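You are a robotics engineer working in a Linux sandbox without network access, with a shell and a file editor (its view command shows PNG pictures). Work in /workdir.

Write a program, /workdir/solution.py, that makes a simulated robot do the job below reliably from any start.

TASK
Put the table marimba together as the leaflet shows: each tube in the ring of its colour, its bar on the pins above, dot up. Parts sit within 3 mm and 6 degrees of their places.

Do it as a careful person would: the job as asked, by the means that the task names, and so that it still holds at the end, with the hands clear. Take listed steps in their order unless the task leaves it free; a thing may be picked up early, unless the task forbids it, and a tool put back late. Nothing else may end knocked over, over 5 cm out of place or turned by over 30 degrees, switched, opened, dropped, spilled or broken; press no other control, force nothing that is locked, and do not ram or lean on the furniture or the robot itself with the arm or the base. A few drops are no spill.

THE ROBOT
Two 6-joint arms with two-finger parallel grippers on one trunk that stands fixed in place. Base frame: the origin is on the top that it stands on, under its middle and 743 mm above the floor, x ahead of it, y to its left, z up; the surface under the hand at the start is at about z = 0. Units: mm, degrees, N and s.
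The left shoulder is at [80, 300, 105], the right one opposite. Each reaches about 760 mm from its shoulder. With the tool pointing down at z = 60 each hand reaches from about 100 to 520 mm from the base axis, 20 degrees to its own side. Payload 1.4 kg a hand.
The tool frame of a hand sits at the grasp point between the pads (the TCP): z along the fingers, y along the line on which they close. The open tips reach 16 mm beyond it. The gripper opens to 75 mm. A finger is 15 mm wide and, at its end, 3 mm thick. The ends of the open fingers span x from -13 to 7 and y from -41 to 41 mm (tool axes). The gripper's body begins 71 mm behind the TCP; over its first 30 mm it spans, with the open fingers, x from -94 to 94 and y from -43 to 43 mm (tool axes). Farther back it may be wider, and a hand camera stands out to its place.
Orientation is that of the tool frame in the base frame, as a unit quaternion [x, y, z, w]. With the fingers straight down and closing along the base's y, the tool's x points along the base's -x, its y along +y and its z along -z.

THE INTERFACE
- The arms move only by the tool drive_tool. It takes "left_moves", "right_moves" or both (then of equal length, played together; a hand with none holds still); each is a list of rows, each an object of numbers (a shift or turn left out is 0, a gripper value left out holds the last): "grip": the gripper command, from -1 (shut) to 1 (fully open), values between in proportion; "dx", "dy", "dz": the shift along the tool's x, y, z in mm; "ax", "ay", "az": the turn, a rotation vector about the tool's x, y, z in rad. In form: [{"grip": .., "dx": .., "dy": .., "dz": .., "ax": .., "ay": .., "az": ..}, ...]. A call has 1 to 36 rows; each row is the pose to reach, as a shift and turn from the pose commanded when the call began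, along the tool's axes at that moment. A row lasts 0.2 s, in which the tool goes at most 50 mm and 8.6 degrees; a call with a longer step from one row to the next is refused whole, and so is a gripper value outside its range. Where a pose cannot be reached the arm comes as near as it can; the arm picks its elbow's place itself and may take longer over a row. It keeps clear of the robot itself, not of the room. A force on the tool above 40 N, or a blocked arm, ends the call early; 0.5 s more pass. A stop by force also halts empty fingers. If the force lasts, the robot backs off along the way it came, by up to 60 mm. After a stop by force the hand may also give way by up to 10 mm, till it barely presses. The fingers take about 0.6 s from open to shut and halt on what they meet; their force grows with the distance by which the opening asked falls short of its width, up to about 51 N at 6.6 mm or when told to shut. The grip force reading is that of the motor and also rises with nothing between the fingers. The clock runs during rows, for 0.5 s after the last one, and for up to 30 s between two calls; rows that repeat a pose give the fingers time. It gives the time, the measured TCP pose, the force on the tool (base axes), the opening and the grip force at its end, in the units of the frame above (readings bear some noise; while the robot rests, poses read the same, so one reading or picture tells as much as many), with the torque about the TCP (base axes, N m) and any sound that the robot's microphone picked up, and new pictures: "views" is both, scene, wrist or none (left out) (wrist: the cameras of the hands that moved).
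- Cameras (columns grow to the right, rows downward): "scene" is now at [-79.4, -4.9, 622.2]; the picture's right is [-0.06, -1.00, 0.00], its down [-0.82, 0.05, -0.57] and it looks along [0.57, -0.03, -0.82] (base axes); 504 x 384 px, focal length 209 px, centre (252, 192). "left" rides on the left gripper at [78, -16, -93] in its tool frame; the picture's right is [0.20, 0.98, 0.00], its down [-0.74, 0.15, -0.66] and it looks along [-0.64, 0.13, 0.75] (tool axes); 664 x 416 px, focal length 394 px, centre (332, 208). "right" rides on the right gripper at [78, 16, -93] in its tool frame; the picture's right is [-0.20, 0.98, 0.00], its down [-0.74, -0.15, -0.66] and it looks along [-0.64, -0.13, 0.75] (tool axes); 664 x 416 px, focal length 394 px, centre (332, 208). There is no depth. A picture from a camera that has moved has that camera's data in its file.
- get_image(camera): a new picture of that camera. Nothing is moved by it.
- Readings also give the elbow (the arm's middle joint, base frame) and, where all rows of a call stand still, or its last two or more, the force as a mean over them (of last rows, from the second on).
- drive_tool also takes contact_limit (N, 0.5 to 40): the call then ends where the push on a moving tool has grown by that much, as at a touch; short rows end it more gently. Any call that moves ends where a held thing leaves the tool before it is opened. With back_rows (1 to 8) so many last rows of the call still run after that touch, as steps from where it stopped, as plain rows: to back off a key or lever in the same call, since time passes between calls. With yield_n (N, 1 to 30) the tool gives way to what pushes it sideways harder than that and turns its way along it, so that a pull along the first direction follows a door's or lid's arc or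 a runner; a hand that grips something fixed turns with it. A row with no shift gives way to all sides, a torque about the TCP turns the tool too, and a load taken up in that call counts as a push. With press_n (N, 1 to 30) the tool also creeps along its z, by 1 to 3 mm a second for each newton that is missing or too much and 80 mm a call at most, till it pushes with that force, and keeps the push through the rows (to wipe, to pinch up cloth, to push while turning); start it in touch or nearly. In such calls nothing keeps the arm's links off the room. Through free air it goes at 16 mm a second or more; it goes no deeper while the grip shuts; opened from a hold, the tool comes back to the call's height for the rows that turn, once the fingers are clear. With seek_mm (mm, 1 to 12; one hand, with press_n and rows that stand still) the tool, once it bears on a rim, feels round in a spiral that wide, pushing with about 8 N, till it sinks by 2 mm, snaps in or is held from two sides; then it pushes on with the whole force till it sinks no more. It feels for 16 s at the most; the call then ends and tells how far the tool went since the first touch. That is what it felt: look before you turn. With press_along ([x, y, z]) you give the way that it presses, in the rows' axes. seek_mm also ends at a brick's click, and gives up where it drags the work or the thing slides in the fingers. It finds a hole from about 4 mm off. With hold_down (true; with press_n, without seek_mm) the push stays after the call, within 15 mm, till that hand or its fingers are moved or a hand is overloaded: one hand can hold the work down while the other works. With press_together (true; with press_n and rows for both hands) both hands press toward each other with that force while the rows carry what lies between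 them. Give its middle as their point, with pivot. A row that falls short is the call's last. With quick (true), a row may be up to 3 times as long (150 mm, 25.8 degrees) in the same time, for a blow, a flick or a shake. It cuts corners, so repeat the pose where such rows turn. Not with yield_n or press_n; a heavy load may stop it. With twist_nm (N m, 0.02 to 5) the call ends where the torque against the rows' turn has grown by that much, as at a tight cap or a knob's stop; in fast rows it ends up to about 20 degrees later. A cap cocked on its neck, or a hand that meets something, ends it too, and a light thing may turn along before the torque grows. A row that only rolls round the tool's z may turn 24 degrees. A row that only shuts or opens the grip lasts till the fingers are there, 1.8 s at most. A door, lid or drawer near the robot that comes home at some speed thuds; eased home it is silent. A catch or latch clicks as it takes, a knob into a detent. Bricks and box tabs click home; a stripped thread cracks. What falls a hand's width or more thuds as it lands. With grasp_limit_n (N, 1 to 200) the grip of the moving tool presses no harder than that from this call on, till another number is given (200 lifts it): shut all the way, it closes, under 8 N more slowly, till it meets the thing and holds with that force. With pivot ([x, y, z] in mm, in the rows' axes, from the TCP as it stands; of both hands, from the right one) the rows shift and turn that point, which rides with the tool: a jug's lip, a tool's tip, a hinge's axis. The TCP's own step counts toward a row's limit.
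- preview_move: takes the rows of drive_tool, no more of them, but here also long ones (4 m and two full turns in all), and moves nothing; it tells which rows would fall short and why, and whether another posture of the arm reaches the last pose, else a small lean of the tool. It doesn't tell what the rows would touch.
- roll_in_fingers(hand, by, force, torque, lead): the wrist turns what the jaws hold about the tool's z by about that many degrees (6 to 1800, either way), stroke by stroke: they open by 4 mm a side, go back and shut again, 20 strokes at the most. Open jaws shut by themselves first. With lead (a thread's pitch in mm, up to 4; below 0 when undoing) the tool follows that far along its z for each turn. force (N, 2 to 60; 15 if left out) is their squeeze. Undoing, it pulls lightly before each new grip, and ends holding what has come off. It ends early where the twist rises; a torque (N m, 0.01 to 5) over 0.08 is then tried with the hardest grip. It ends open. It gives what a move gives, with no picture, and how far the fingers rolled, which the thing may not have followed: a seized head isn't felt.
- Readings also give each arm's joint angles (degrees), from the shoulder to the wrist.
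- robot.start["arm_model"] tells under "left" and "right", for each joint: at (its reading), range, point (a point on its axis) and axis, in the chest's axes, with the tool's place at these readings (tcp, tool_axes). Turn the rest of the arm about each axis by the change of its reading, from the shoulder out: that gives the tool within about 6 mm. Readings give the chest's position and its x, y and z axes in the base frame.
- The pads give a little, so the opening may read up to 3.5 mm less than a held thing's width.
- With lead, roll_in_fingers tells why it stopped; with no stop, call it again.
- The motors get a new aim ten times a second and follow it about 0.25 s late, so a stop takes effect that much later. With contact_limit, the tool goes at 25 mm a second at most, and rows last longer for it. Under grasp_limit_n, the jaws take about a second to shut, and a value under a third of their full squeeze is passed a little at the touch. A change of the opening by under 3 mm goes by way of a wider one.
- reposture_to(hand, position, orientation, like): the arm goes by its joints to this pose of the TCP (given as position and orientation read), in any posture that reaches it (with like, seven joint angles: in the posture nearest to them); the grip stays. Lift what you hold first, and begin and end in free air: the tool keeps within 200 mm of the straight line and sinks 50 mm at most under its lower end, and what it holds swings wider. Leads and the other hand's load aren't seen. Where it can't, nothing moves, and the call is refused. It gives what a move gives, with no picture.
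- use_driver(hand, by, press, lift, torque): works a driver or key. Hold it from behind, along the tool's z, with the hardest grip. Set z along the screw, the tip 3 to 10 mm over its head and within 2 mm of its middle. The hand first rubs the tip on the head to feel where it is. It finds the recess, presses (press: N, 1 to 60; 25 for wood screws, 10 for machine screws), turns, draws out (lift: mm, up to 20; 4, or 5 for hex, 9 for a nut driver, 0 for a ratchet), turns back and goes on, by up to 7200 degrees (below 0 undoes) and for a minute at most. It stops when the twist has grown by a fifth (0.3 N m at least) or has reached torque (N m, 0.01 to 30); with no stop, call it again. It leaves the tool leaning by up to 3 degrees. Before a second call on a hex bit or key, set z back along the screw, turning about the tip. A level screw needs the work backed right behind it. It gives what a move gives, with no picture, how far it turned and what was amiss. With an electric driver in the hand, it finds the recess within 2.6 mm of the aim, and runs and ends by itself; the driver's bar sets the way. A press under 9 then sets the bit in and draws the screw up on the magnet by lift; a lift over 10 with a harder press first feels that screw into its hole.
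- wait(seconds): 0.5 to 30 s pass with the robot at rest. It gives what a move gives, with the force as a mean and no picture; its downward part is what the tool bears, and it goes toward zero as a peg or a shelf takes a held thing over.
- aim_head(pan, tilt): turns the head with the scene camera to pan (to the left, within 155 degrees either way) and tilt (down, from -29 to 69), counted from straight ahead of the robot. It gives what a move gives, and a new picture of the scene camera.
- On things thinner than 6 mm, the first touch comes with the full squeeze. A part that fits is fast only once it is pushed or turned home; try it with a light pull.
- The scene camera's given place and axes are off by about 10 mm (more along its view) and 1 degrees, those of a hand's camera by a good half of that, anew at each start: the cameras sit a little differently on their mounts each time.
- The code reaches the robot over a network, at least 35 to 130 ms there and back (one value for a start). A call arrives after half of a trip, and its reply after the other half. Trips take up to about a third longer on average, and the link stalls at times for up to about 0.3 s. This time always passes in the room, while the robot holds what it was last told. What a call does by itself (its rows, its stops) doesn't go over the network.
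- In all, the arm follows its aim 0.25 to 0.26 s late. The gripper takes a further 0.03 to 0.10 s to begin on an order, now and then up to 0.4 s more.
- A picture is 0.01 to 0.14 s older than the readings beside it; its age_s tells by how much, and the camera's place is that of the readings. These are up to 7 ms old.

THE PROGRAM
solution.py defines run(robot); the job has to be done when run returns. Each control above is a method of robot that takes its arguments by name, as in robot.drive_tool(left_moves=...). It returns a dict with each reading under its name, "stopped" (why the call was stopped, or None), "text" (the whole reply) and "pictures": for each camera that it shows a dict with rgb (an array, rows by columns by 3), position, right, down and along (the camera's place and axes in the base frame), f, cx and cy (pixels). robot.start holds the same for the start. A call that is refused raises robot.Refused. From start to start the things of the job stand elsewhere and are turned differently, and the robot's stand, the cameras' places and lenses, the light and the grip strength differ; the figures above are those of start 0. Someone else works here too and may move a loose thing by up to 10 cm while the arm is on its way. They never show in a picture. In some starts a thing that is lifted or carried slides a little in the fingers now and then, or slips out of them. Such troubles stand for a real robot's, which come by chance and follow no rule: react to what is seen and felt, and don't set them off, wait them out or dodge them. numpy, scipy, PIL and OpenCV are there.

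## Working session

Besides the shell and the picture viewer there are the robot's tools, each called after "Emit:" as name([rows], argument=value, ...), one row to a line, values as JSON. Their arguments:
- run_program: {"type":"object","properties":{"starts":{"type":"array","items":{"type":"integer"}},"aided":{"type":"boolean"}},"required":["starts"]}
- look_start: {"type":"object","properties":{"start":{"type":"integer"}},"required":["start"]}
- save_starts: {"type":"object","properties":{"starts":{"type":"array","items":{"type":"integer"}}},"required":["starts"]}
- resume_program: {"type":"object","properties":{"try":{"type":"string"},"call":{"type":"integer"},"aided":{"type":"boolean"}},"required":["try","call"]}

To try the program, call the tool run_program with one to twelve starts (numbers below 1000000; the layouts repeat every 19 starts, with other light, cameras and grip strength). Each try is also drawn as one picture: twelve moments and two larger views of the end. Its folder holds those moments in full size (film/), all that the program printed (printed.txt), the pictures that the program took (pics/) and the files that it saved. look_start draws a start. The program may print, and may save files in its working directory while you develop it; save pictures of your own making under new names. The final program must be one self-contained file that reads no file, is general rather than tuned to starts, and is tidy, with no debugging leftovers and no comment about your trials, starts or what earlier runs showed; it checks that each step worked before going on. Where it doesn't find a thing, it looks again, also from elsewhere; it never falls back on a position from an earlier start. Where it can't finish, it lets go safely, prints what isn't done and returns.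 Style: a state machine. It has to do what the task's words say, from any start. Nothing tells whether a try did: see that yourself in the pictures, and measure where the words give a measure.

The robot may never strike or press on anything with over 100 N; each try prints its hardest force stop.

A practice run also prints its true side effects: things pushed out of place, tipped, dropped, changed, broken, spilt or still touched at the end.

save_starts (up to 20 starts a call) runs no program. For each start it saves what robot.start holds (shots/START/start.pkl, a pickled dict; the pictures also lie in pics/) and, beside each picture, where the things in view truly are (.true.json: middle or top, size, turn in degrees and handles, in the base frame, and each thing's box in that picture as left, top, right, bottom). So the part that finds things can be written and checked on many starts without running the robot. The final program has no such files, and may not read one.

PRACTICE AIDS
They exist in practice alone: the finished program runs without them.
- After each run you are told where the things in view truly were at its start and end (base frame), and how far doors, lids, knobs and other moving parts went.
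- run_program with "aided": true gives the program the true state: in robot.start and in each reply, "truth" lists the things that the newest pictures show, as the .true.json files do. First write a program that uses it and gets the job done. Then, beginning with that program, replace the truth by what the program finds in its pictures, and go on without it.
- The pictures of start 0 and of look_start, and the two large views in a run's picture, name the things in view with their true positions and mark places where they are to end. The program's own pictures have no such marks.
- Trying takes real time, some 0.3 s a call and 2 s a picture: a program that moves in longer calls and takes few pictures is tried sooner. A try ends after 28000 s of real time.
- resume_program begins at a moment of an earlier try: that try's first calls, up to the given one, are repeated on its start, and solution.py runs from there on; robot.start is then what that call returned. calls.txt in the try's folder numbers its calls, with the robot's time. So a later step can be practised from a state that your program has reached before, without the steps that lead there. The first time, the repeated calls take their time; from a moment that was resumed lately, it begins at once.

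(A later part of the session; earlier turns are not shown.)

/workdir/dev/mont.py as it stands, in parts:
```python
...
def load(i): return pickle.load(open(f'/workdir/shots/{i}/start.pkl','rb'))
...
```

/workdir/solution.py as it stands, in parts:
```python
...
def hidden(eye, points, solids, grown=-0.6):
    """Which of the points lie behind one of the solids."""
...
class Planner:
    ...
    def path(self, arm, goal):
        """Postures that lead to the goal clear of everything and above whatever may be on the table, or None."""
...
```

Emit:
run_program(starts=[3000,3001,3002,3003,3004,3005,3007,3008,3009,3010,3012,3013])

```text
start 3000: the program ran to its end; ended at 967 s after 382 calls; force stops 0; side effects: none; picture: runs/055_start3000/film.png
truly, at the start (base frame, mm): marimba frame middle [391.0, 192.0, 81.0], turned -127.0 degrees; red-collared tube middle [728.0, 461.0, 53.0], turned 108.0 degrees; red-dotted bar middle [117.0, 120.0, 8.0], turned 55.0 degrees; orange-collared tube middle [121.0, -121.0, 47.0], turned -32.0 degrees; orange-dotted bar middle [528.0, 370.0, 8.0], turned -129.0 degrees; yellow-collared tube middle [534.0, 508.0, 40.0], turned -49.0 degrees; yellow-dotted bar middle [315.0, -115.0, 8.0], turned 179.0 degrees; green-collared tube middle [342.0, 411.0, 35.0], turned 74.0 degrees; green-dotted bar middle [233.0, 322.0, 8.0], turned -40.0 degrees; blue-collared tube middle [-91.0, -60.0, 31.0], turned 111.0 degrees; blue-dotted bar middle [428.0, 563.0, 8.0], turned 2.0 degrees; beeswax tin lid middle [438.0, -212.0, 27.0], turned -135.0 degrees; beeswax tin middle [438.0, -212.0, 15.0], turned -135.0 degrees; marimba mallet middle [297.0, -326.0, 11.0], turned -131.0 degrees; marimba mallet middle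 [262.0, -361.0, 11.0], turned -140.0 degrees
truly, at the end (base frame, mm): marimba frame middle [391.0, 192.0, 81.0], turned -127.0 degrees; red-collared tube middle [460.0, 281.0, 85.0], turned 78.0 degrees; red-dotted bar middle [460.0, 281.0, 149.0], turned 53.0 degrees; orange-dotted bar middle [425.0, 237.0, 149.0], turned -127.0 degrees; yellow-collared tube middle [392.0, 193.0, 99.0], turned -76.0 degrees; yellow-dotted bar middle [391.0, 193.0, 149.0], turned -127.0 degrees; green-collared tube middle [357.0, 149.0, 103.0], turned 169.0 degrees; green-dotted bar middle [357.0, 148.0, 149.0], turned -127.0 degrees; blue-collared tube middle [324.0, 103.0, 107.0], turned 173.0 degrees; blue-dotted bar middle [324.0, 103.0, 149.0], turned -127.0 degrees; marimba mallet middle [262.0, -361.0, 11.0], turned -140.0 degrees; marimba mallet middle [297.0, -326.0, 11.0], turned -131.0 degrees; beeswax tin lid middle [438.0, -212.0, 27.0], turned -135.0 degrees; beeswax tin middle [438.0, -212.0, 15.0], turned -135.0 degrees
The red tube is in place.
The orange tube is in place.
The yellow tube is in place.
seat: the left arm was stopped: stopped in row 9 (left hand): the held thing left the tool; the commanded pose is now the measured one
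set_down: the green tube is not where it was
fetch: the green tube is not in the fingers
The green tube is in place.
The blue tube is in place.
The red bar is in place.
seat: the orange bar is stuck
The orange bar is in place.
The yellow bar is in place.
The green bar is in place.
The blue bar is in place.
The marimba is put together.

start 3001: the program ran to its end; ended at 588 s after 249 calls; force stops 0; side effects: none; picture: runs/055_start3001/film.png
truly, at the start (base frame, mm): marimba frame middle [320.0, -10.0, 81.0], turned -2.0 degrees; red-collared tube middle [265.0, 365.0, 53.0], turned -106.0 degrees; red-dotted bar middle [387.0, -203.0, 8.0], turned 110.0 degrees; orange-collared tube middle [377.0, -449.0, 47.0], turned 74.0 degrees; orange-dotted bar middle [173.0, 183.0, 8.0], turned 113.0 degrees; yellow-collared tube middle [346.0, 402.0, 40.0], turned 73.0 degrees; yellow-dotted bar middle [233.0, -365.0, 8.0], turned 104.0 degrees; green-collared tube middle [452.0, 464.0, 35.0], turned -80.0 degrees; green-dotted bar middle [292.0, -523.0, 8.0], turned -87.0 degrees; blue-collared tube middle [253.0, -192.0, 31.0], turned -23.0 degrees; blue-dotted bar middle [433.0, 252.0, 8.0], turned -80.0 degrees; leaflet middle [654.0, 297.0, 133.0], turned -89.0 degrees; beeswax tin lid middle [660.0, -240.0, 27.0], turned -90.0 degrees; beeswax tin middle [660.0, -240.0, 15.0], turned -90.0 degrees; marimba mallet middle [640.0, -420.0, 11.0], turned -86.0 degrees; marimba mallet middle [640.0, -470.0, 11.0], turned -95.0 degrees
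truly, at the end (base frame, mm): marimba frame middle [320.0, -10.0, 81.0], turned -2.0 degrees; red-collared tube middle [208.0, -6.0, 85.0], turned 160.0 degrees; red-dotted bar middle [208.0, -7.0, 149.0], turned 178.0 degrees; orange-collared tube middle [264.0, -7.0, 91.0], turned 151.0 degrees; orange-dotted bar middle [264.0, -7.0, 149.0], turned -2.0 degrees; yellow-collared tube middle [320.0, -11.0, 99.0], turned -19.0 degrees; yellow-dotted bar middle [320.0, -11.0, 149.0], turned 178.0 degrees; green-collared tube middle [376.0, -11.0, 103.0], turned -162.0 degrees; green-dotted bar middle [377.0, -12.0, 149.0], turned -2.0 degrees; blue-collared tube middle [432.0, -13.0, 107.0], turned 6.0 degrees; blue-dotted bar middle [432.0, -14.0, 149.0], turned 179.0 degrees
The red tube is in place.
The orange tube is in place.
The yellow tube is in place.
The green tube is in place.
The blue tube is in place.
The red bar is in place.
The orange bar is in place.
The yellow bar is in place.
The green bar is in place.
The blue bar is in place.
The marimba is put together.

start 3002: the program ran to its end; ended at 760 s after 319 calls; force stops 0; side effects: none; picture: runs/055_start3002/film.png
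truly, at the start (base frame, mm): marimba frame middle [446.0, -158.0, 81.0], turned -176.0 degrees; red-collared tube middle [357.0, 382.0, 53.0], turned 31.0 degrees; red-dotted bar middle [499.0, -381.0, 8.0], turned -178.0 degrees; orange-dotted bar middle [373.0, 74.0, 8.0], turned 47.0 degrees; yellow-collared tube middle [96.0, 148.0, 40.0], turned 60.0 degrees; yellow-dotted bar middle [136.0, -136.0, 8.0], turned 49.0 degrees; green-collared tube middle [222.0, 273.0, 35.0], turned -114.0 degrees; green-dotted bar middle [352.0, -369.0, 8.0], turned 160.0 degrees; blue-dotted bar middle [144.0, 1.0, 8.0], turned -70.0 degrees; leaflet middle [636.0, 218.0, 133.0], turned -88.0 degrees; beeswax tin lid middle [660.0, -340.0, 27.0], turned -90.0 degrees; beeswax tin middle [660.0, -340.0, 15.0], turned -90.0 degrees; marimba mallet middle [640.0, -520.0, 11.0], turned -86.0 degrees; marimba mallet middle [640.0, -570.0, 11.0], turned -95.0 degrees
truly, at the end (base frame, mm): marimba frame middle [313.0, -148.0, 81.0], turned 177.0 degrees; red-collared tube middle [424.0, -155.0, 85.0], turned -44.0 degrees; red-dotted bar middle [424.0, -155.0, 149.0], turned -4.0 degrees; orange-collared tube middle [369.0, -153.0, 91.0], turned -82.0 degrees; orange-dotted bar middle [369.0, -151.0, 149.0], turned -4.0 degrees; yellow-collared tube middle [313.0, -147.0, 99.0], turned 21.0 degrees; yellow-dotted bar middle [313.0, -149.0, 149.0], turned -3.0 degrees; green-collared tube middle [258.0, -145.0, 103.0], turned -117.0 degrees; green-dotted bar middle [257.0, -145.0, 149.0], turned 177.0 degrees; blue-collared tube middle [201.0, -142.0, 107.0], turned -82.0 degrees; blue-dotted bar middle [202.0, -141.0, 149.0], turned -4.0 degrees
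The red tube is in place.
The orange tube is in place.
The yellow tube is in place.
The green tube is in place.
The blue tube is in place.
The red bar is in place.
The orange bar is in place.
The yellow bar is in place.
The green bar is in place.
The blue bar is in place.
The marimba is put together.

start 3003: the program ran to its end; ended at 635 s after 276 calls; force stops 0; side effects: none; picture: runs/055_start3003/film.png
truly, at the start (base frame, mm): marimba frame middle [350.0, 183.0, 81.0], turned 156.0 degrees; red-collared tube middle [453.0, 498.0, 53.0], turned 18.0 degrees; red-dotted bar middle [377.0, -267.0, 8.0], turned -66.0 degrees; orange-collared tube middle [337.0, -142.0, 47.0], turned 50.0 degrees; orange-dotted bar middle [311.0, 527.0, 8.0], turned -131.0 degrees; yellow-collared tube middle [178.0, 565.0, 40.0], turned 121.0 degrees; yellow-dotted bar middle [110.0, -90.0, 8.0], turned 4.0 degrees; green-collared tube middle [301.0, 645.0, 35.0], turned -113.0 degrees; green-dotted bar middle [327.0, -38.0, 8.0], turned -108.0 degrees; blue-collared tube middle [496.0, -33.0, 31.0], turned 75.0 degrees; blue-dotted bar middle [46.0, 480.0, 8.0], turned 27.0 degrees; marimba mallet middle [640.0, -270.0, 11.0], turned -95.0 degrees; marimba mallet middle [640.0, -220.0, 11.0], turned -86.0 degrees; leaflet middle [661.0, 557.0, 133.0], turned -98.0 degrees; beeswax tin lid middle [660.0, -40.0, 27.0], turned -90.0 degrees; beeswax tin middle [660.0, -40.0, 15.0], turned -90.0 degrees
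truly, at the end (base frame, mm): marimba frame middle [309.0, 145.0, 81.0], turned 173.0 degrees; red-collared tube middle [420.0, 132.0, 85.0], turned -27.0 degrees; red-dotted bar middle [420.0, 132.0, 149.0], turned -7.0 degrees; orange-dotted bar middle [365.0, 137.0, 149.0], turned 173.0 degrees; yellow-collared tube middle [309.0, 145.0, 99.0], turned -5.0 degrees; yellow-dotted bar middle [310.0, 146.0, 149.0], turned -7.0 degrees; green-collared tube middle [254.0, 151.0, 103.0], turned 142.0 degrees; green-dotted bar middle [254.0, 153.0, 149.0], turned 173.0 degrees; blue-collared tube middle [198.0, 159.0, 107.0], turned 111.0 degrees; blue-dotted bar middle [198.0, 158.0, 149.0], turned 173.0 degrees
The red tube is in place.
The orange tube is in place.
The yellow tube is in place.
The green tube is in place.
The blue tube is in place.
The red bar is in place.
The orange bar is in place.
The yellow bar is in place.
The green bar is in place.
The blue bar is in place.
The marimba is put together.

start 3004: the program ran to its end; ended at 706 s after 310 calls; force stops 0; side effects: none; picture: runs/055_start3004/film.png
truly, at the start (base frame, mm): marimba frame middle [336.0, -14.0, 81.0], turned -89.0 degrees; red-collared tube middle [205.0, 0.0, 53.0], turned -118.0 degrees; red-dotted bar middle [117.0, -102.0, 8.0], turned -20.0 degrees; orange-collared tube middle [252.0, -574.0, 47.0], turned -155.0 degrees; orange-dotted bar middle [393.0, 202.0, 8.0], turned 94.0 degrees; yellow-collared tube middle [367.0, 266.0, 40.0], turned 55.0 degrees; yellow-dotted bar middle [344.0, -408.0, 8.0], turned 14.0 degrees; green-collared tube middle [196.0, 261.0, 35.0], turned 130.0 degrees; green-dotted bar middle [482.0, -271.0, 8.0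], turned -131.0 degrees; blue-dotted bar middle [323.0, 469.0, 8.0], turned 50.0 degrees; leaflet middle [632.0, 389.0, 133.0], turned -90.0 degrees; beeswax tin lid middle [660.0, -240.0, 27.0], turned -90.0 degrees; beeswax tin middle [660.0, -240.0, 15.0], turned -90.0 degrees; marimba mallet middle [640.0, -420.0, 11.0], turned -86.0 degrees
truly, at the end (base frame, mm): marimba frame middle [336.0, -14.0, 81.0], turned -89.0 degrees; red-collared tube middle [333.0, 98.0, 85.0], turned -98.0 degrees; red-dotted bar middle [332.0, 98.0, 149.0], turned 91.0 degrees; orange-collared tube middle [335.0, 43.0, 91.0], turned -53.0 degrees; orange-dotted bar middle [334.0, 41.0, 149.0], turned 92.0 degrees; yellow-collared tube middle [336.0, -14.0, 99.0], turned 35.0 degrees; yellow-dotted bar middle [336.0, -13.0, 149.0], turned 91.0 degrees; green-dotted bar middle [336.0, -69.0, 149.0], turned -89.0 degrees; blue-collared tube middle [339.0, -125.0, 107.0], turned -123.0 degrees; blue-dotted bar middle [339.0, -125.0, 149.0], turned 91.0 degrees; leaflet middle [632.0, 389.0, 133.0], turned -90.0 degrees
The red tube is in place.
The orange tube is in place.
The yellow tube is in place.
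The green tube is in place.
seat: the right arm was stopped: stopped in row 8 (right hand): the held thing left the tool; the commanded pose is now the measured one
The blue tube is in place.
The red bar is in place.
The orange bar is in place.
fetch: the right arm was stopped: stopped in row 5 (right hand): the held thing left the tool; the commanded pose is now the measured one
The yellow bar is in place.
The green bar is in place.
The blue bar is in place.
The marimba is put together.

start 3005: the program ran to its end; ended at 579 s after 249 calls; force stops 0; side effects: none; picture: runs/055_start3005/film.png
truly, at the start (base frame, mm): marimba frame middle [289.0, 115.0, 81.0], turned 89.0 degrees; red-collared tube middle [58.0, 574.0, 53.0], turned 97.0 degrees; red-dotted bar middle [415.0, -96.0, 8.0], turned 91.0 degrees; orange-collared tube middle [467.0, -1.0, 47.0], turned -105.0 degrees; orange-dotted bar middle [226.0, 362.0, 8.0], turned 73.0 degrees; yellow-collared tube middle [393.0, 337.0, 40.0], turned 75.0 degrees; yellow-dotted bar middle [79.0, -142.0, 8.0], turned 53.0 degrees; green-collared tube middle [210.0, 525.0, 35.0], turned 150.0 degrees; green-dotted bar middle [347.0, -293.0, 8.0], turned 103.0 degrees; blue-collared tube middle [274.0, -145.0, 31.0], turned -158.0 degrees; blue-dotted bar middle [320.0, 525.0, 8.0], turned -24.0 degrees; leaflet middle [676.0, 394.0, 133.0], turned -91.0 degrees; marimba mallet middle [640.0, -270.0, 11.0], turned -95.0 degrees; marimba mallet middle [640.0, -220.0, 11.0], turned -86.0 degrees; beeswax tin lid middle [660.0, -40.0, 27.0], turned -90.0 degrees; beeswax tin middle [660.0, -40.0, 15.0], turned -90.0 degrees
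truly, at the end (base frame, mm): marimba frame middle [289.0, 115.0, 81.0], turned 89.0 degrees; red-collared tube middle [288.0, 3.0, 85.0], turned -15.0 degrees; red-dotted bar middle [287.0, 4.0, 149.0], turned 89.0 degrees; orange-collared tube middle [288.0, 59.0, 91.0], turned -65.0 degrees; orange-dotted bar middle [287.0, 58.0, 149.0], turned 89.0 degrees; yellow-collared tube middle [289.0, 114.0, 99.0], turned -56.0 degrees; yellow-dotted bar middle [289.0, 116.0, 149.0], turned 89.0 degrees; green-collared tube middle [290.0, 170.0, 103.0], turned 61.0 degrees; green-dotted bar middle [289.0, 171.0, 149.0], turned 89.0 degrees; blue-collared tube middle [291.0, 226.0, 107.0], turned -162.0 degrees; blue-dotted bar middle [291.0, 226.0, 149.0], turned -91.0 degrees
The red tube is in place.
The orange tube is in place.
The yellow tube is in place.
The green tube is in place.
The blue tube is in place.
The red bar is in place.
The orange bar is in place.
The yellow bar is in place.
The green bar is in place.
The blue bar is in place.
The marimba is put together.

start 3007: the program ran to its end; ended at 668 s after 292 calls; force stops 0; side effects: none; picture: runs/055_start3007/film.png
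truly, at the start (base frame, mm): marimba frame middle [293.0, 183.0, 81.0], turned -91.0 degrees; red-collared tube middle [426.0, 381.0, 53.0], turned -103.0 degrees; red-dotted bar middle [482.0, -89.0, 8.0], turned 125.0 degrees; orange-collared tube middle [245.0, -70.0, 47.0], turned -93.0 degrees; orange-dotted bar middle [417.0, 708.0, 8.0], turned -104.0 degrees; yellow-collared tube middle [362.0, 409.0, 40.0], turned -53.0 degrees; yellow-dotted bar middle [203.0, -226.0, 8.0], turned 106.0 degrees; green-collared tube middle [576.0, 237.0, 35.0], turned 164.0 degrees; green-dotted bar middle [503.0, 102.0, 8.0], turned -160.0 degrees; blue-collared tube middle [426.0, -272.0, 31.0], turned -71.0 degrees; blue-dotted bar middle [335.0, 494.0, 8.0], turned -110.0 degrees; marimba mallet middle [640.0, -270.0, 11.0], turned -95.0 degrees; marimba mallet middle [640.0, -220.0, 11.0], turned -86.0 degrees; beeswax tin lid middle [660.0, -40.0, 27.0], turned -90.0 degrees; beeswax tin middle [660.0, -40.0, 15.0], turned -90.0 degrees
truly, at the end (base frame, mm): marimba frame middle [293.0, 183.0, 81.0], turned -91.0 degrees; red-collared tube middle [294.0, 295.0, 85.0], turned -102.0 degrees; red-dotted bar middle [295.0, 295.0, 149.0], turned 89.0 degrees; orange-collared tube middle [294.0, 240.0, 91.0], turned -82.0 degrees; orange-dotted bar middle [294.0, 239.0, 149.0], turned -91.0 degrees; yellow-dotted bar middle [292.0, 183.0, 149.0], turned -91.0 degrees; green-dotted bar middle [291.0, 127.0, 149.0], turned -91.0 degrees; blue-collared tube middle [291.0, 72.0, 107.0], turned -20.0 degrees; blue-dotted bar middle [289.0, 72.0, 149.0], turned -91.0 degrees
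seat: the left arm was stopped: stopped in row 11 (left hand): the held thing left the tool; the commanded pose is now the measured one
set_down: the red tube is not where it was
The red tube is in place.
The orange tube is in place.
The yellow tube is in place.
The green tube is in place.
The blue tube is in place.
The red bar is in place.
The orange bar is in place.
The yellow bar is in place.
The green bar is in place.
The blue bar is in place.
The marimba is put together.

start 3008: the program ran to its end; ended at 716 s after 310 calls; force stops 0; side effects: none; picture: runs/055_start3008/film.png
truly, at the start (base frame, mm): marimba frame middle [329.0, 47.0, 81.0], turned 177.0 degrees; red-collared tube middle [95.0, 151.0, 53.0], turned 128.0 degrees; red-dotted bar middle [298.0, -287.0, 8.0], turned 102.0 degrees; orange-collared tube middle [496.0, -119.0, 47.0], turned 76.0 degrees; orange-dotted bar middle [273.0, 201.0, 8.0], turned -88.0 degrees; yellow-collared tube middle [164.0, 428.0, 40.0], turned 80.0 degrees; yellow-dotted bar middle [254.0, -393.0, 8.0], turned -90.0 degrees; green-collared tube middle [532.0, 194.0, 35.0], turned -152.0 degrees; green-dotted bar middle [258.0, -151.0, 8.0], turned 1.0 degrees; blue-collared tube middle [358.0, -105.0, 31.0], turned 92.0 degrees; blue-dotted bar middle [269.0, 332.0, 8.0], turned 70.0 degrees; beeswax tin lid middle [660.0, -240.0, 27.0], turned -90.0 degrees; leaflet middle [685.0, 334.0, 133.0], turned -86.0 degrees; beeswax tin middle [660.0, -240.0, 15.0], turned -90.0 degrees; marimba mallet middle [640.0, -420.0, 11.0], turned -86.0 degrees; marimba mallet middle [640.0, -470.0, 11.0], turned -95.0 degrees
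truly, at the end (base frame, mm): marimba frame middle [329.0, 47.0, 81.0], turned 177.0 degrees; red-collared tube middle [441.0, 42.0, 85.0], turned 136.0 degrees; red-dotted bar middle [441.0, 42.0, 149.0], turned 177.0 degrees; orange-collared tube middle [384.0, 44.0, 91.0], turned 95.0 degrees; orange-dotted bar middle [385.0, 44.0, 149.0], turned -3.0 degrees; yellow-collared tube middle [328.0, 47.0, 99.0], turned -70.0 degrees; yellow-dotted bar middle [329.0, 47.0, 149.0], turned -3.0 degrees; green-collared tube middle [272.0, 50.0, 103.0], turned 127.0 degrees; green-dotted bar middle [273.0, 49.0, 149.0], turned -3.0 degrees; blue-collared tube middle [217.0, 53.0, 107.0], turned 155.0 degrees; blue-dotted bar middle [217.0, 52.0, 149.0], turned -3.0 degrees
The red tube is in place.
The orange tube is in place.
The yellow tube is in place.
The green tube is in place.
The blue tube is in place.
seat: the right arm was stopped: stopped in row 15 (right hand): the held thing left the tool; the commanded pose is now the measured one
The red bar is in place.
The orange bar is in place.
seat: the right arm was stopped: stopped in row 10 (right hand): the held thing left the tool; the commanded pose is now the measured one
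The yellow bar is in place.
The green bar is in place.
The blue bar is in place.
The marimba is put together.

start 3009: the program ran to its end; ended at 860 s after 359 calls; force stops 0; side effects: none; picture: runs/055_start3009/film.png
truly, at the start (base frame, mm): marimba frame middle [306.0, 0.0, 81.0], turned 104.0 degrees; red-collared tube middle [468.0, 258.0, 53.0], turned 166.0 degrees; red-dotted bar middle [498.0, -1.0, 8.0], turned -171.0 degrees; orange-dotted bar middle [302.0, 238.0, 8.0], turned -90.0 degrees; yellow-collared tube middle [482.0, 376.0, 40.0], turned -102.0 degrees; yellow-dotted bar middle [423.0, -359.0, 8.0], turned -75.0 degrees; green-dotted bar middle [77.0, -161.0, 8.0], turned 86.0 degrees; blue-collared tube middle [278.0, -257.0, 31.0], turned 34.0 degrees; blue-dotted bar middle [310.0, 353.0, 8.0], turned 80.0 degrees; leaflet middle [663.0, 294.0, 133.0], turned -86.0 degrees; beeswax tin lid middle [660.0, -240.0, 27.0], turned -90.0 degrees; beeswax tin middle [660.0, -240.0, 15.0], turned -90.0 degrees; marimba mallet middle [640.0, -420.0, 11.0], turned -86.0 degrees; marimba mallet middle [640.0, -470.0, 11.0], turned -95.0 degrees
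truly, at the end (base frame, mm): marimba frame middle [306.0, 0.0, 81.0], turned 104.0 degrees; red-collared tube middle [333.0, -108.0, 85.0], turned 126.0 degrees; red-dotted bar middle [333.0, -107.0, 149.0], turned 104.0 degrees; orange-collared tube middle [319.0, -54.0, 91.0], turned -97.0 degrees; orange-dotted bar middle [319.0, -53.0, 149.0], turned 104.0 degrees; yellow-collared tube middle [306.0, 0.0, 99.0], turned -141.0 degrees; yellow-dotted bar middle [305.0, 1.0, 149.0], turned -76.0 degrees; green-dotted bar middle [292.0, 55.0, 149.0], turned 104.0 degrees; blue-collared tube middle [280.0, 109.0, 107.0], turned 76.0 degrees; blue-dotted bar middle [280.0, 109.0, 149.0], turned 104.0 degrees
The red tube is in place.
The orange tube is in place.
The yellow tube is in place.
seat: the left arm was stopped: stopped in row 13 (left hand): the held thing left the tool; the commanded pose is now the measured one
fetch: the green tube is not in the fingers
set_down: the green tube is not where it was
The green tube is in place.
The blue tube is in place.
The red bar is in place.
set_down: the left arm was stopped: stopped in row 21 (left hand): the held thing left the tool; the commanded pose is now the measured one
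The orange bar is in place.
The yellow bar is in place.
The green bar is in place.
The blue bar is in place.
The marimba is put together.

start 3010: the program ran to its end; ended at 766 s after 312 calls; force stops 0; side effects: none; picture: runs/055_start3010/film.png
truly, at the start (base frame, mm): marimba frame middle [531.0, 205.0, 81.0], turned 3.0 degrees; red-collared tube middle [346.0, 352.0, 53.0], turned 92.0 degrees; red-dotted bar middle [137.0, -13.0, 8.0], turned 168.0 degrees; orange-collared tube middle [325.0, 94.0, 47.0], turned 2.0 degrees; orange-dotted bar middle [375.0, 503.0, 8.0], turned 172.0 degrees; yellow-collared tube middle [140.0, 391.0, 40.0], turned -146.0 degrees; yellow-dotted bar middle [232.0, -160.0, 8.0], turned 165.0 degrees; green-collared tube middle [484.0, 539.0, 35.0], turned 178.0 degrees; green-dotted bar middle [192.0, 230.0, 8.0], turned -30.0 degrees; blue-collared tube middle [390.0, 33.0, 31.0], turned -160.0 degrees; blue-dotted bar middle [268.0, 611.0, 8.0], turned 21.0 degrees; marimba mallet middle [640.0, -270.0, 11.0], turned -95.0 degrees; marimba mallet middle [640.0, -220.0, 11.0], turned -86.0 degrees; beeswax tin lid middle [660.0, -40.0, 27.0], turned -90.0 degrees; beeswax tin middle [660.0, -40.0, 15.0], turned -90.0 degrees
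truly, at the end (base frame, mm): marimba frame middle [337.0, 169.0, 81.0], turned 14.0 degrees; red-collared tube middle [228.0, 142.0, 85.0], turned 34.0 degrees; red-dotted bar middle [228.0, 143.0, 149.0], turned -166.0 degrees; orange-collared tube middle [283.0, 155.0, 91.0], turned -175.0 degrees; orange-dotted bar middle [282.0, 157.0, 149.0], turned 14.0 degrees; yellow-collared tube middle [337.0, 169.0, 99.0], turned 75.0 degrees; yellow-dotted bar middle [337.0, 169.0, 149.0], turned -166.0 degrees; green-collared tube middle [392.0, 182.0, 103.0], turned 150.0 degrees; green-dotted bar middle [391.0, 181.0, 149.0], turned -167.0 degrees; blue-collared tube middle [446.0, 195.0, 107.0], turned 94.0 degrees; blue-dotted bar middle [446.0, 194.0, 149.0], turned -167.0 degrees
The red tube is in place.
The orange tube is in place.
The yellow tube is in place.
fetch: the green tube is not where it was
The green tube is in place.
The blue tube is in place.
The red bar is in place.
The orange bar is in place.
The yellow bar is in place.
The green bar is in place.
The blue bar is in place.
The marimba is put together.

start 3012: the program ran to its end; ended at 678 s after 281 calls; force stops 0; side effects: none; picture: runs/055_start3012/film.png
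truly, at the start (base frame, mm): marimba frame middle [333.0, 160.0, 81.0], turned -177.0 degrees; red-collared tube middle [481.0, 545.0, 53.0], turned -132.0 degrees; red-dotted bar middle [155.0, -138.0, 8.0], turned 36.0 degrees; orange-collared tube middle [481.0, -146.0, 47.0], turned -9.0 degrees; orange-dotted bar middle [311.0, 513.0, 8.0], turned 139.0 degrees; yellow-collared tube middle [354.0, 663.0, 40.0], turned 108.0 degrees; yellow-dotted bar middle [413.0, -350.0, 8.0], turned 90.0 degrees; green-collared tube middle [158.0, 440.0, 35.0], turned -68.0 degrees; green-dotted bar middle [160.0, 24.0, 8.0], turned 84.0 degrees; blue-collared tube middle [400.0, -59.0, 31.0], turned -169.0 degrees; blue-dotted bar middle [371.0, 354.0, 8.0], turned -134.0 degrees; marimba mallet middle [640.0, -270.0, 11.0], turned -95.0 degrees; marimba mallet middle [640.0, -220.0, 11.0], turned -86.0 degrees; beeswax tin lid middle [660.0, -40.0, 27.0], turned -90.0 degrees; beeswax tin middle [660.0, -40.0, 15.0], turned -90.0 degrees
truly, at the end (base frame, mm): marimba frame middle [282.0, 141.0, 81.0], turned -174.0 degrees; red-collared tube middle [394.0, 153.0, 85.0], turned -173.0 degrees; red-dotted bar middle [395.0, 154.0, 149.0], turned 6.0 degrees; orange-collared tube middle [339.0, 147.0, 91.0], turned 35.0 degrees; orange-dotted bar middle [338.0, 148.0, 149.0], turned 6.0 degrees; yellow-collared tube middle [283.0, 141.0, 99.0], turned -7.0 degrees; yellow-dotted bar middle [283.0, 140.0, 149.0], turned -174.0 degrees; green-collared tube middle [227.0, 135.0, 103.0], turned 155.0 degrees; green-dotted bar middle [227.0, 136.0, 149.0], turned 6.0 degrees; blue-collared tube middle [172.0, 130.0, 107.0], turned 137.0 degrees; blue-dotted bar middle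 [170.0, 128.0, 149.0], turned -174.0 degrees
The red tube is in place.
The orange tube is in place.
The yellow tube is in place.
The green tube is in place.
fetch: the blue tube is not where it was
The blue tube is in place.
The red bar is in place.
The orange bar is in place.
The yellow bar is in place.
The green bar is in place.
The blue bar is in place.
The marimba is put together.

start 3013: the program ran to its end; ended at 521 s after 235 calls; force stops 0; side effects: none; picture: runs/055_start3013/film.png
truly, at the start (base frame, mm): marimba frame middle [320.0, 69.0, 81.0], turned -102.0 degrees; red-dotted bar middle [520.0, -28.0, 8.0], turned -25.0 degrees; orange-collared tube middle [323.0, -231.0, 47.0], turned 118.0 degrees; orange-dotted bar middle [446.0, 364.0, 8.0], turned -93.0 degrees; yellow-collared tube middle [165.0, 269.0, 40.0], turned 25.0 degrees; yellow-dotted bar middle [77.0, -134.0, 8.0], turned -41.0 degrees; green-collared tube middle [284.0, 300.0, 35.0], turned 70.0 degrees; green-dotted bar middle [287.0, -147.0, 8.0], turned -86.0 degrees; blue-collared tube middle [203.0, -376.0, 31.0], turned 105.0 degrees; blue-dotted bar middle [155.0, 440.0, 8.0], turned -176.0 degrees; leaflet middle [685.0, 422.0, 133.0], turned -85.0 degrees; marimba mallet middle [640.0, -320.0, 11.0], turned -86.0 degrees; beeswax tin lid middle [660.0, -140.0, 27.0], turned -90.0 degrees; beeswax tin middle [660.0, -140.0, 15.0], turned -90.0 degrees; marimba mallet middle [640.0, -370.0, 11.0], turned -95.0 degrees
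truly, at the end (base frame, mm): marimba frame middle [320.0, 69.0, 81.0], turned -102.0 degrees; red-collared tube middle [344.0, 178.0, 85.0], turned -89.0 degrees; red-dotted bar middle [344.0, 178.0, 149.0], turned 78.0 degrees; orange-collared tube middle [332.0, 123.0, 91.0], turned 143.0 degrees; orange-dotted bar middle [331.0, 123.0, 149.0], turned -102.0 degrees; yellow-collared tube middle [320.0, 69.0, 99.0], turned -27.0 degrees; yellow-dotted bar middle [318.0, 68.0, 149.0], turned 78.0 degrees; green-collared tube middle [308.0, 14.0, 103.0], turned 48.0 degrees; green-dotted bar middle [308.0, 14.0, 149.0], turned -102.0 degrees; blue-collared tube middle [296.0, -41.0, 107.0], turned 103.0 degrees; blue-dotted bar middle [296.0, -41.0, 149.0], turned 78.0 degrees
The red tube is in place.
The orange tube is in place.
The yellow tube is in place.
The green tube is in place.
The blue tube is in place.
The red bar is in place.
The orange bar is in place.
The yellow bar is in place.
The green bar is in place.
The blue bar is in place.
The marimba is put together.
```

```bash
cd /workdir; ls runs/055_start3007 runs/055_start3007/film; ls runs/055_start3007/pics | tail -8
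cat > /tmp/m.py <<'E'
import numpy as np
N=None
D={
3000:((391,192,-127),[(460,281),N,(392,193),(357,149),(324,103)],[(460,281,53),(425,237,-127),(391,193,-127),(357,148,-127),(324,103,-127)]),
3001:((320,-10,-2),[(208,-6),(264,-7),(320,-11),(376,-11),(432,-13)],[(208,-7,178),(264,-7,-2),(320,-11,178),(377,-12,-2),(432,-14,179)]),
3002:((313,-148,177),[(424,-155),(369,-153),(313,-147),(258,-145),(201,-142)],[(424,-155,-4),(369,-151,-4),(313,-149,-3),(257,-145,177),(202,-141,-4)]),
3003:((309,145,173),[(420,132),N,(309,145),(254,151),(198,159)],[(420,132,-7),(365,137,173),(310,146,-7),(254,153,173),(198,158,173)]),
3004:((336,-14,-89),[(333,98),(335,43),(336,-14),N,(339,-125)],[(332,98,91),(334,41,92),(336,-13,91),(336,-69,-89),(339,-125,91)]),
3005:((289,115,89),[(288,3),(288,59),(289,114),(290,170),(291,226)],[(287,4,89),(287,58,89),(289,116,89),(289,171,89),(291,226,-91)]),
3007:((293,183,-91),[(294,295),(294,240),N,N,(291,72)],[(295,295,89),(294,239,-91),(292,183,-91),(291,127,-91),(289,72,-91)]),
3008:((329,47,177),[(441,42),(384,44),(328,47),(272,50),(217,53)],[(441,42,177),(385,44,-3),(329,47,-3),(273,49,-3),(217,52,-3)]),
3009:((306,0,104),[(333,-108),(319,-54),(306,0),N,(280,109)],[(333,-107,104),(319,-53,104),(305,1,-76),(292,55,104),(280,109,104)]),
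3010:((337,169,14),[(228,142),(283,155),(337,169),(392,182),(446,195)],[(228,143,-166),(282,157,14),(337,169,-166),(391,181,-167),(446,194,-167)]),
3012:((282,141,-174),[(394,153),(339,147),(283,141),(227,135),(172,130)],[(395,154,6),(338,148,6),(283,140,-174),(227,136,6),(170,128,-174)]),
3013:((320,69,-102),[(344,178),(332,123),(320,69),(308,14),(296,-41)],[(344,178,78),(331,123,-102),(318,68,78),(308,14,-102),(296,-41,78)]),
}
for s,(f,T,B) in D.items():
    a=np.radians(f[2]);u=np.array([np.cos(a),np.sin(a)])
    P=[np.array(f[:2])+56*(i-2)*u for i in range(5)]
    print(s,'tubes',[None if t is None else round(float(np.linalg.norm(t-p)),1) for t,p in zip(T,P)],'bars',[round(float(np.linalg.norm(b[:2]-p)),1) for b,p in zip(B,P)],'turn',max(abs((b[2]-f[2]+90)%180-90) for b in B))
E
python /tmp/m.py
```

```text
runs/055_start3007:
calls.txt
film
film.png
pics
printed.txt
solution.py

runs/055_start3007/film:
00_0s.png
01_30s.png
02_75s.png
03_105s.png
04_143s.png
05_182s.png
06_218s.png
07_279s.png
08_385s.png
09_476s.png
10_631s.png
11_668s.png
314_left.json
314_left.png
317_left.json
317_left.png
327_left.json
327_left.png
328_left.json
328_left.png
3000 tubes [1.7, None, 1.4, 1.7, 0.6] bars [1.7, 0.4, 1.0, 0.8, 0.6] turn 0
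3001 tubes [0.1, 1.0, 1.0, 1.0, 0.9] bars [0.9, 1.0, 1.0, 1.0, 0.1] turn 1
3002 tubes [1.4, 2.1, 1.0, 0.9, 0.2] bars [1.4, 0.1, 1.0, 0.1, 1.4] turn 1
3003 tubes [0.7, None, 0.0, 1.0, 0.4] bars [0.7, 1.2, 1.4, 1.3, 0.7] turn 0
3004 tubes [1.0, 1.0, 0.0, None, 1.4] bars [2.0, 1.4, 1.0, 1.4, 1.4] turn 1
3005 tubes [1.0, 0.0, 1.0, 1.0, 1.0] bars [1.0, 1.4, 1.0, 1.0, 1.0] turn 0
3007 tubes [1.0, 1.0, None, None, 1.0] bars [0.0, 0.0, 1.0, 1.0, 2.3] turn 0
3008 tubes [0.9, 0.9, 1.0, 1.1, 0.2] bars [0.9, 0.1, 0.0, 0.9, 0.9] turn 0
3009 tubes [0.7, 0.6, 0.0, None, 1.1] bars [1.7, 1.4, 1.4, 0.8, 1.1] turn 0
3010 tubes [0.3, 0.6, 0.0, 0.9, 1.1] bars [1.1, 1.7, 0.0, 1.6, 2.1] turn 1
3012 tubes [0.7, 1.3, 1.0, 0.7, 1.6] bars [2.1, 1.2, 1.4, 1.1, 1.4] turn 0
3013 tubes [0.9, 0.9, 0.0, 0.4, 0.8] bars [0.9, 1.0, 2.2, 0.4, 0.8] turn 0
```

View /workdir/runs/055_start3007/film.png

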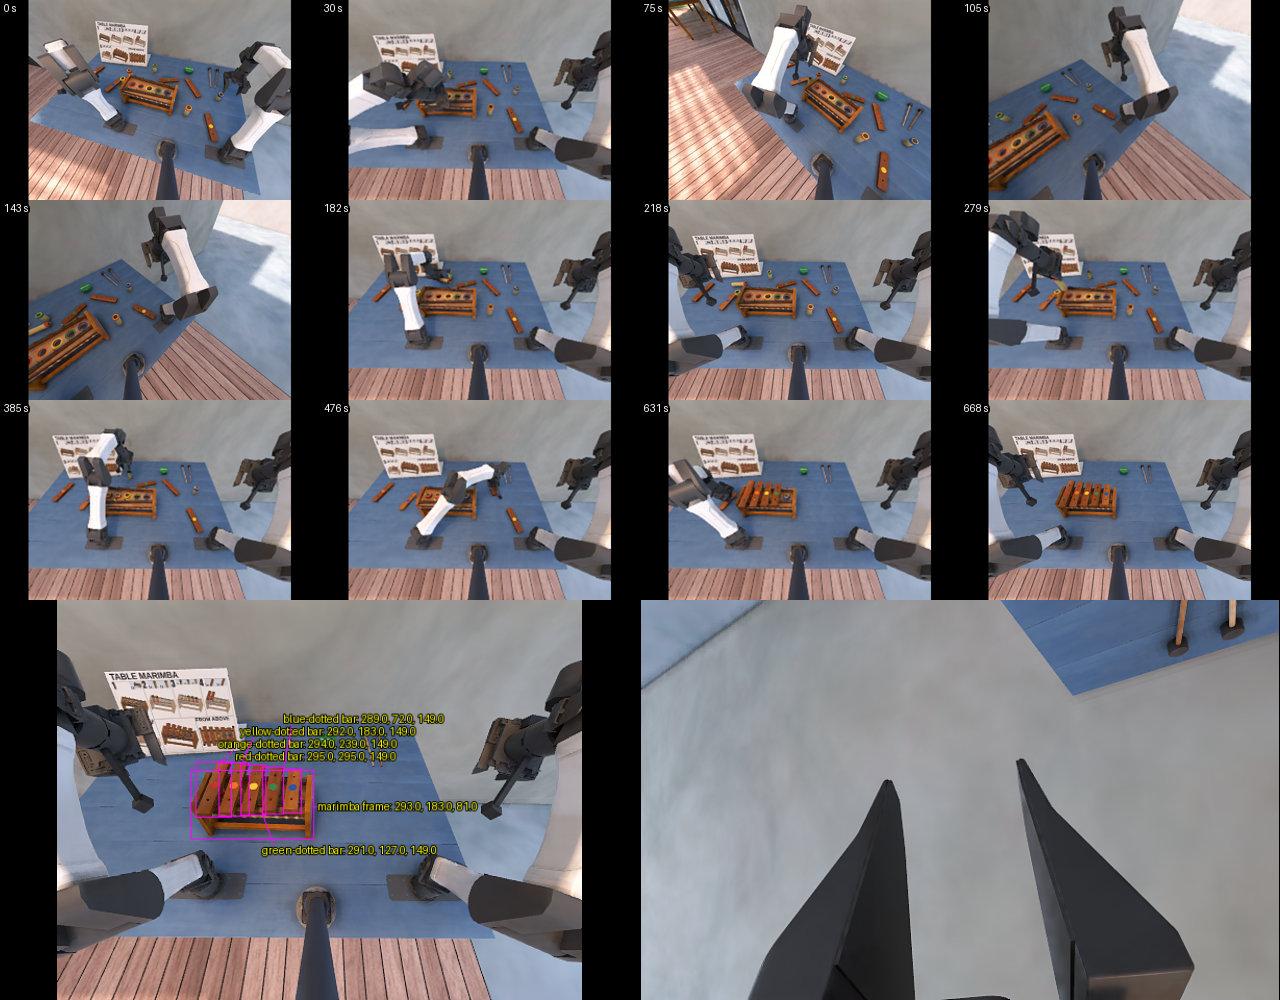

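```bash
cd /workdir; cat runs/055_start3007/pics/317_left.json; echo; head -5 runs/055_start3007/calls.txt | cut -c1-200; for s in 3000 3003 3004 3007 3009; do echo $s $(ls runs/055_start$s/pics/*.png | wc -l) $(ls runs/055_start$s/pics | head -1) $(ls runs/055_start$s/pics | tail -1); ls runs/055_start$s/film | tr '\n' ' '; echo; done
```

```text
{"position": [179.7, 56.4, 261.0], "right": [-0.1813, 0.9801, -0.0803], "down": [0.5408, 0.1675, 0.8243], "along": [0.8214, 0.106, -0.5604], "f": 393.8, "cx": 332.0, "cy": 208.0, "age_s": 0.048}
1 5.9 s drive_tool
2 10.4 s drive_tool
3 11.7 s aim_head
4 16.5 s drive_tool
5 21.9 s drive_tool
3000 145 000_left.json 425_left.png
00_0s.png 01_50s.png 02_101s.png 03_155s.png 04_246s.png 05_340s.png 06_458s.png 07_524s.png 08_580s.png 09_681s.png 10_846s.png 11_967s.png 
3003 85 000_left.json 317_left.png
00_0s.png 01_29s.png 02_67s.png 03_94s.png 04_120s.png 05_157s.png 06_197s.png 07_244s.png 08_307s.png 09_424s.png 10_523s.png 11_635s.png 
3004 105 000_left.json 353_right.png
00_0s.png 01_46s.png 02_74s.png 03_118s.png 04_170s.png 05_238s.png 06_295s.png 07_359s.png 08_494s.png 09_539s.png 10_607s.png 11_706s.png 
3007 104 000_left.json 328_left.png
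00_0s.png 01_30s.png 02_75s.png 03_105s.png 04_143s.png 05_182s.png 06_218s.png 07_279s.png 08_385s.png 09_476s.png 10_631s.png 11_668s.png 
3009 138 000_left.json 400_left.png
00_0s.png 01_62s.png 02_92s.png 03_161s.png 04_223s.png 05_304s.png 06_373s.png 07_477s.png 08_563s.png 09_646s.png 10_722s.png 11_860s.png 
```

```bash
cd /workdir; cat > /tmp/h.py <<'E'
import numpy as np,json,glob,cv2,os
C=[(3000,(391,192,-127),1),(3003,(309,145,173),1),(3004,(336,-14,-89),3),(3007,(293,183,-91),2),(3007,(293,183,-91),3),(3009,(306,0,104),3)]
nm='red orange yellow green blue'.split()
rows=[]
for s,f,i in C:
    a=np.radians(f[2]);p=np.array([f[0]+56*(i-2)*np.cos(a),f[1]+56*(i-2)*np.sin(a),135.])
    c=[]
    for j in sorted(glob.glob(f'runs/055_start{s}/pics/*.json')):
        if 'scene' in j or 'true' in j: continue
        d=json.load(open(j));v=p-d['position'];z=v@d['along']
        if z<60 or z>330: continue
        u=d['cx']+d['f']*(v@d['right'])/z;w=d['cy']+d['f']*(v@d['down'])/z
        if 40<u<624 and 40<w<376:c.append((j,u,w,z,d['f']))
    c=c[len(c)//4:]
    idx=np.linspace(0,len(c)-1,9).round().astype(int)
    r=[]
    for k in idx:
        j,u,w,z,F=c[k];im=cv2.imread(j[:-4]+'png');h=int(F*55/z)
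        t=cv2.resize(cv2.getRectSubPix(im,(2*h,2*h),(u,w)),(190,190))
        cv2.putText(t,f'{s} {nm[i]} {os.path.basename(j)[:3]}',(2,14),0,.45,(255,255,255),1)
        r.append(t)
    rows.append(np.hstack(r))
cv2.imwrite('/tmp/hidden.png',np.vstack(rows))
E
python /tmp/h.py; cmp solution.py runs/055_start3007/solution.py && echo same; grep -n -i "start [0-9]\|trial\|earlier run\|debug\|TODO" solution.py | head
```

```text
same
342:            trial = from_twist(root @ g) @ T
343:            uv, normal, _, _ = self.trace(model, trial)
353:                best = (score[i], uv + shifts[i], trial)
354:        _, goal, trial = best
357:            uv, _, _, J = self.trace(model, trial)
359:            b = np.einsum("n,nij,ni->j", share, J, goal - uv) - prior @ to_twist(trial @ inverse(T))
360:            trial = from_twist(np.linalg.solve(H, b)) @ trial
361:        return trial
697:            trials = states[:, None] + size * rng.normal(size=(len(states), 50, 5)) * (20, 20, 7, 20, 3)
698:            trials[:, 0] = states
```

View /tmp/hidden.png

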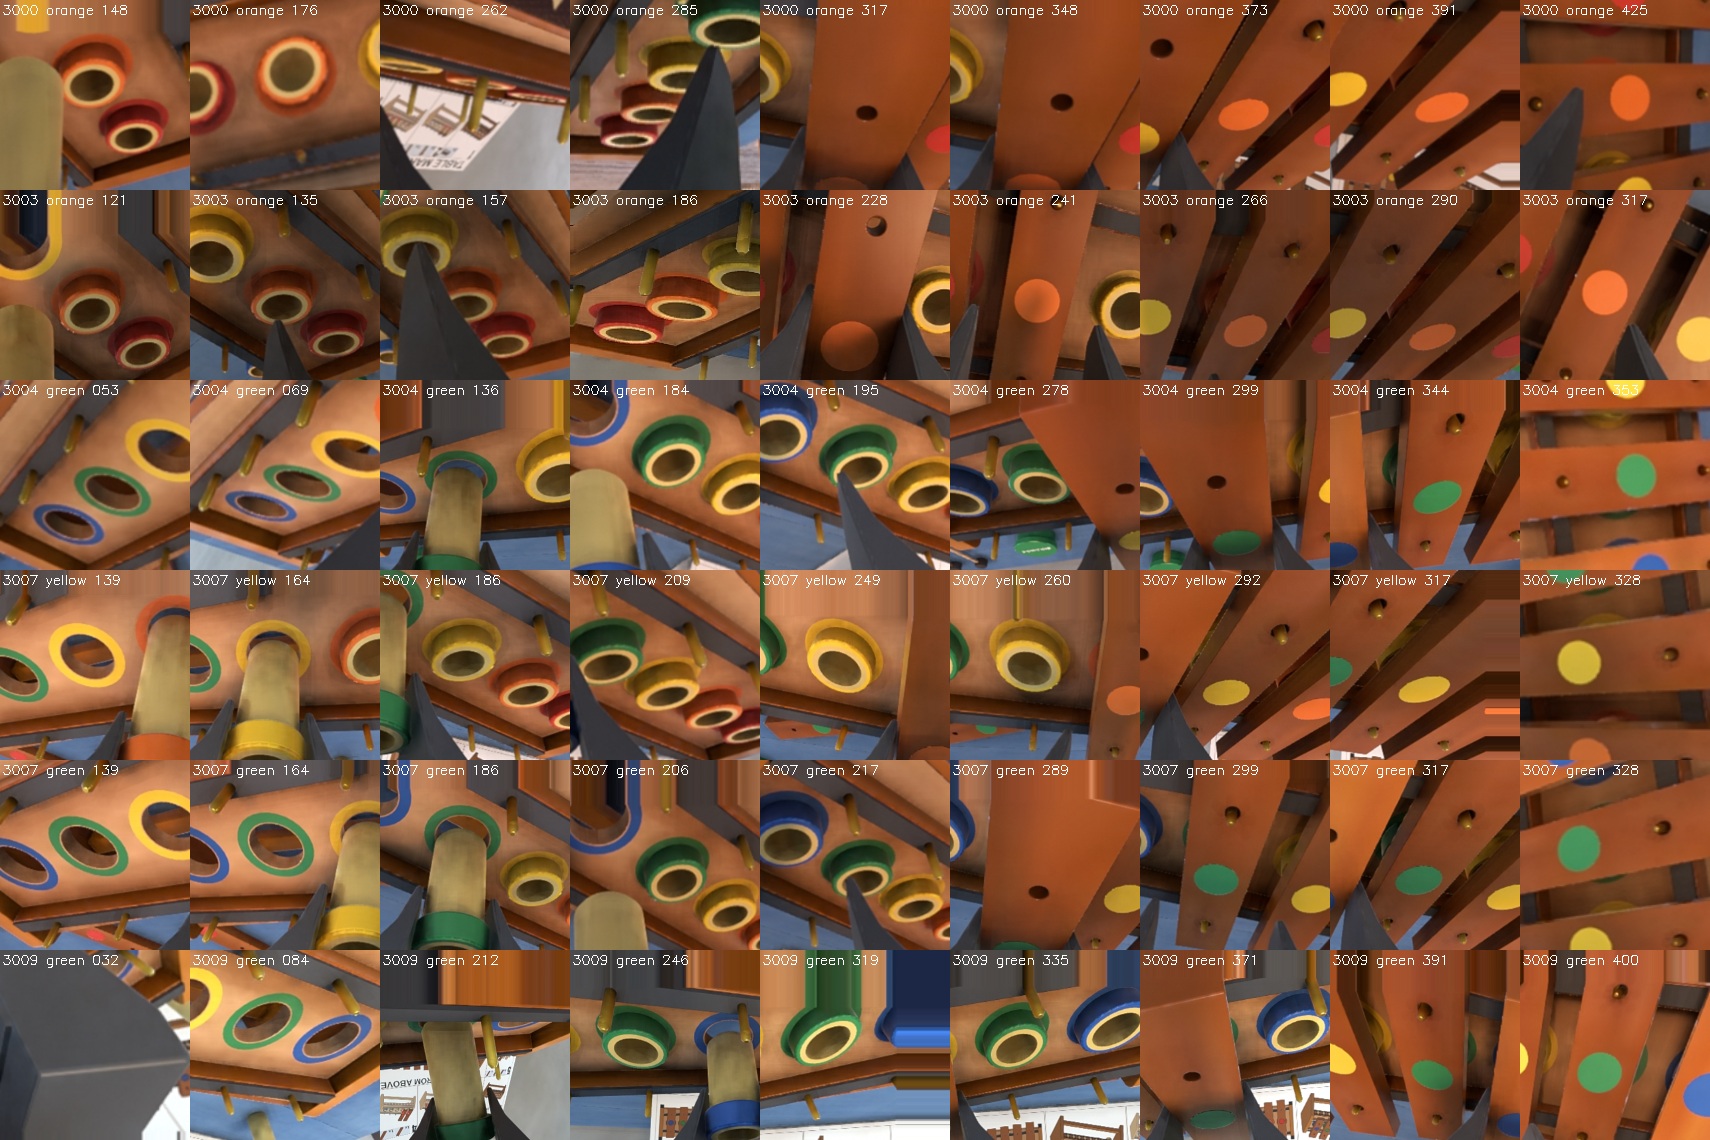

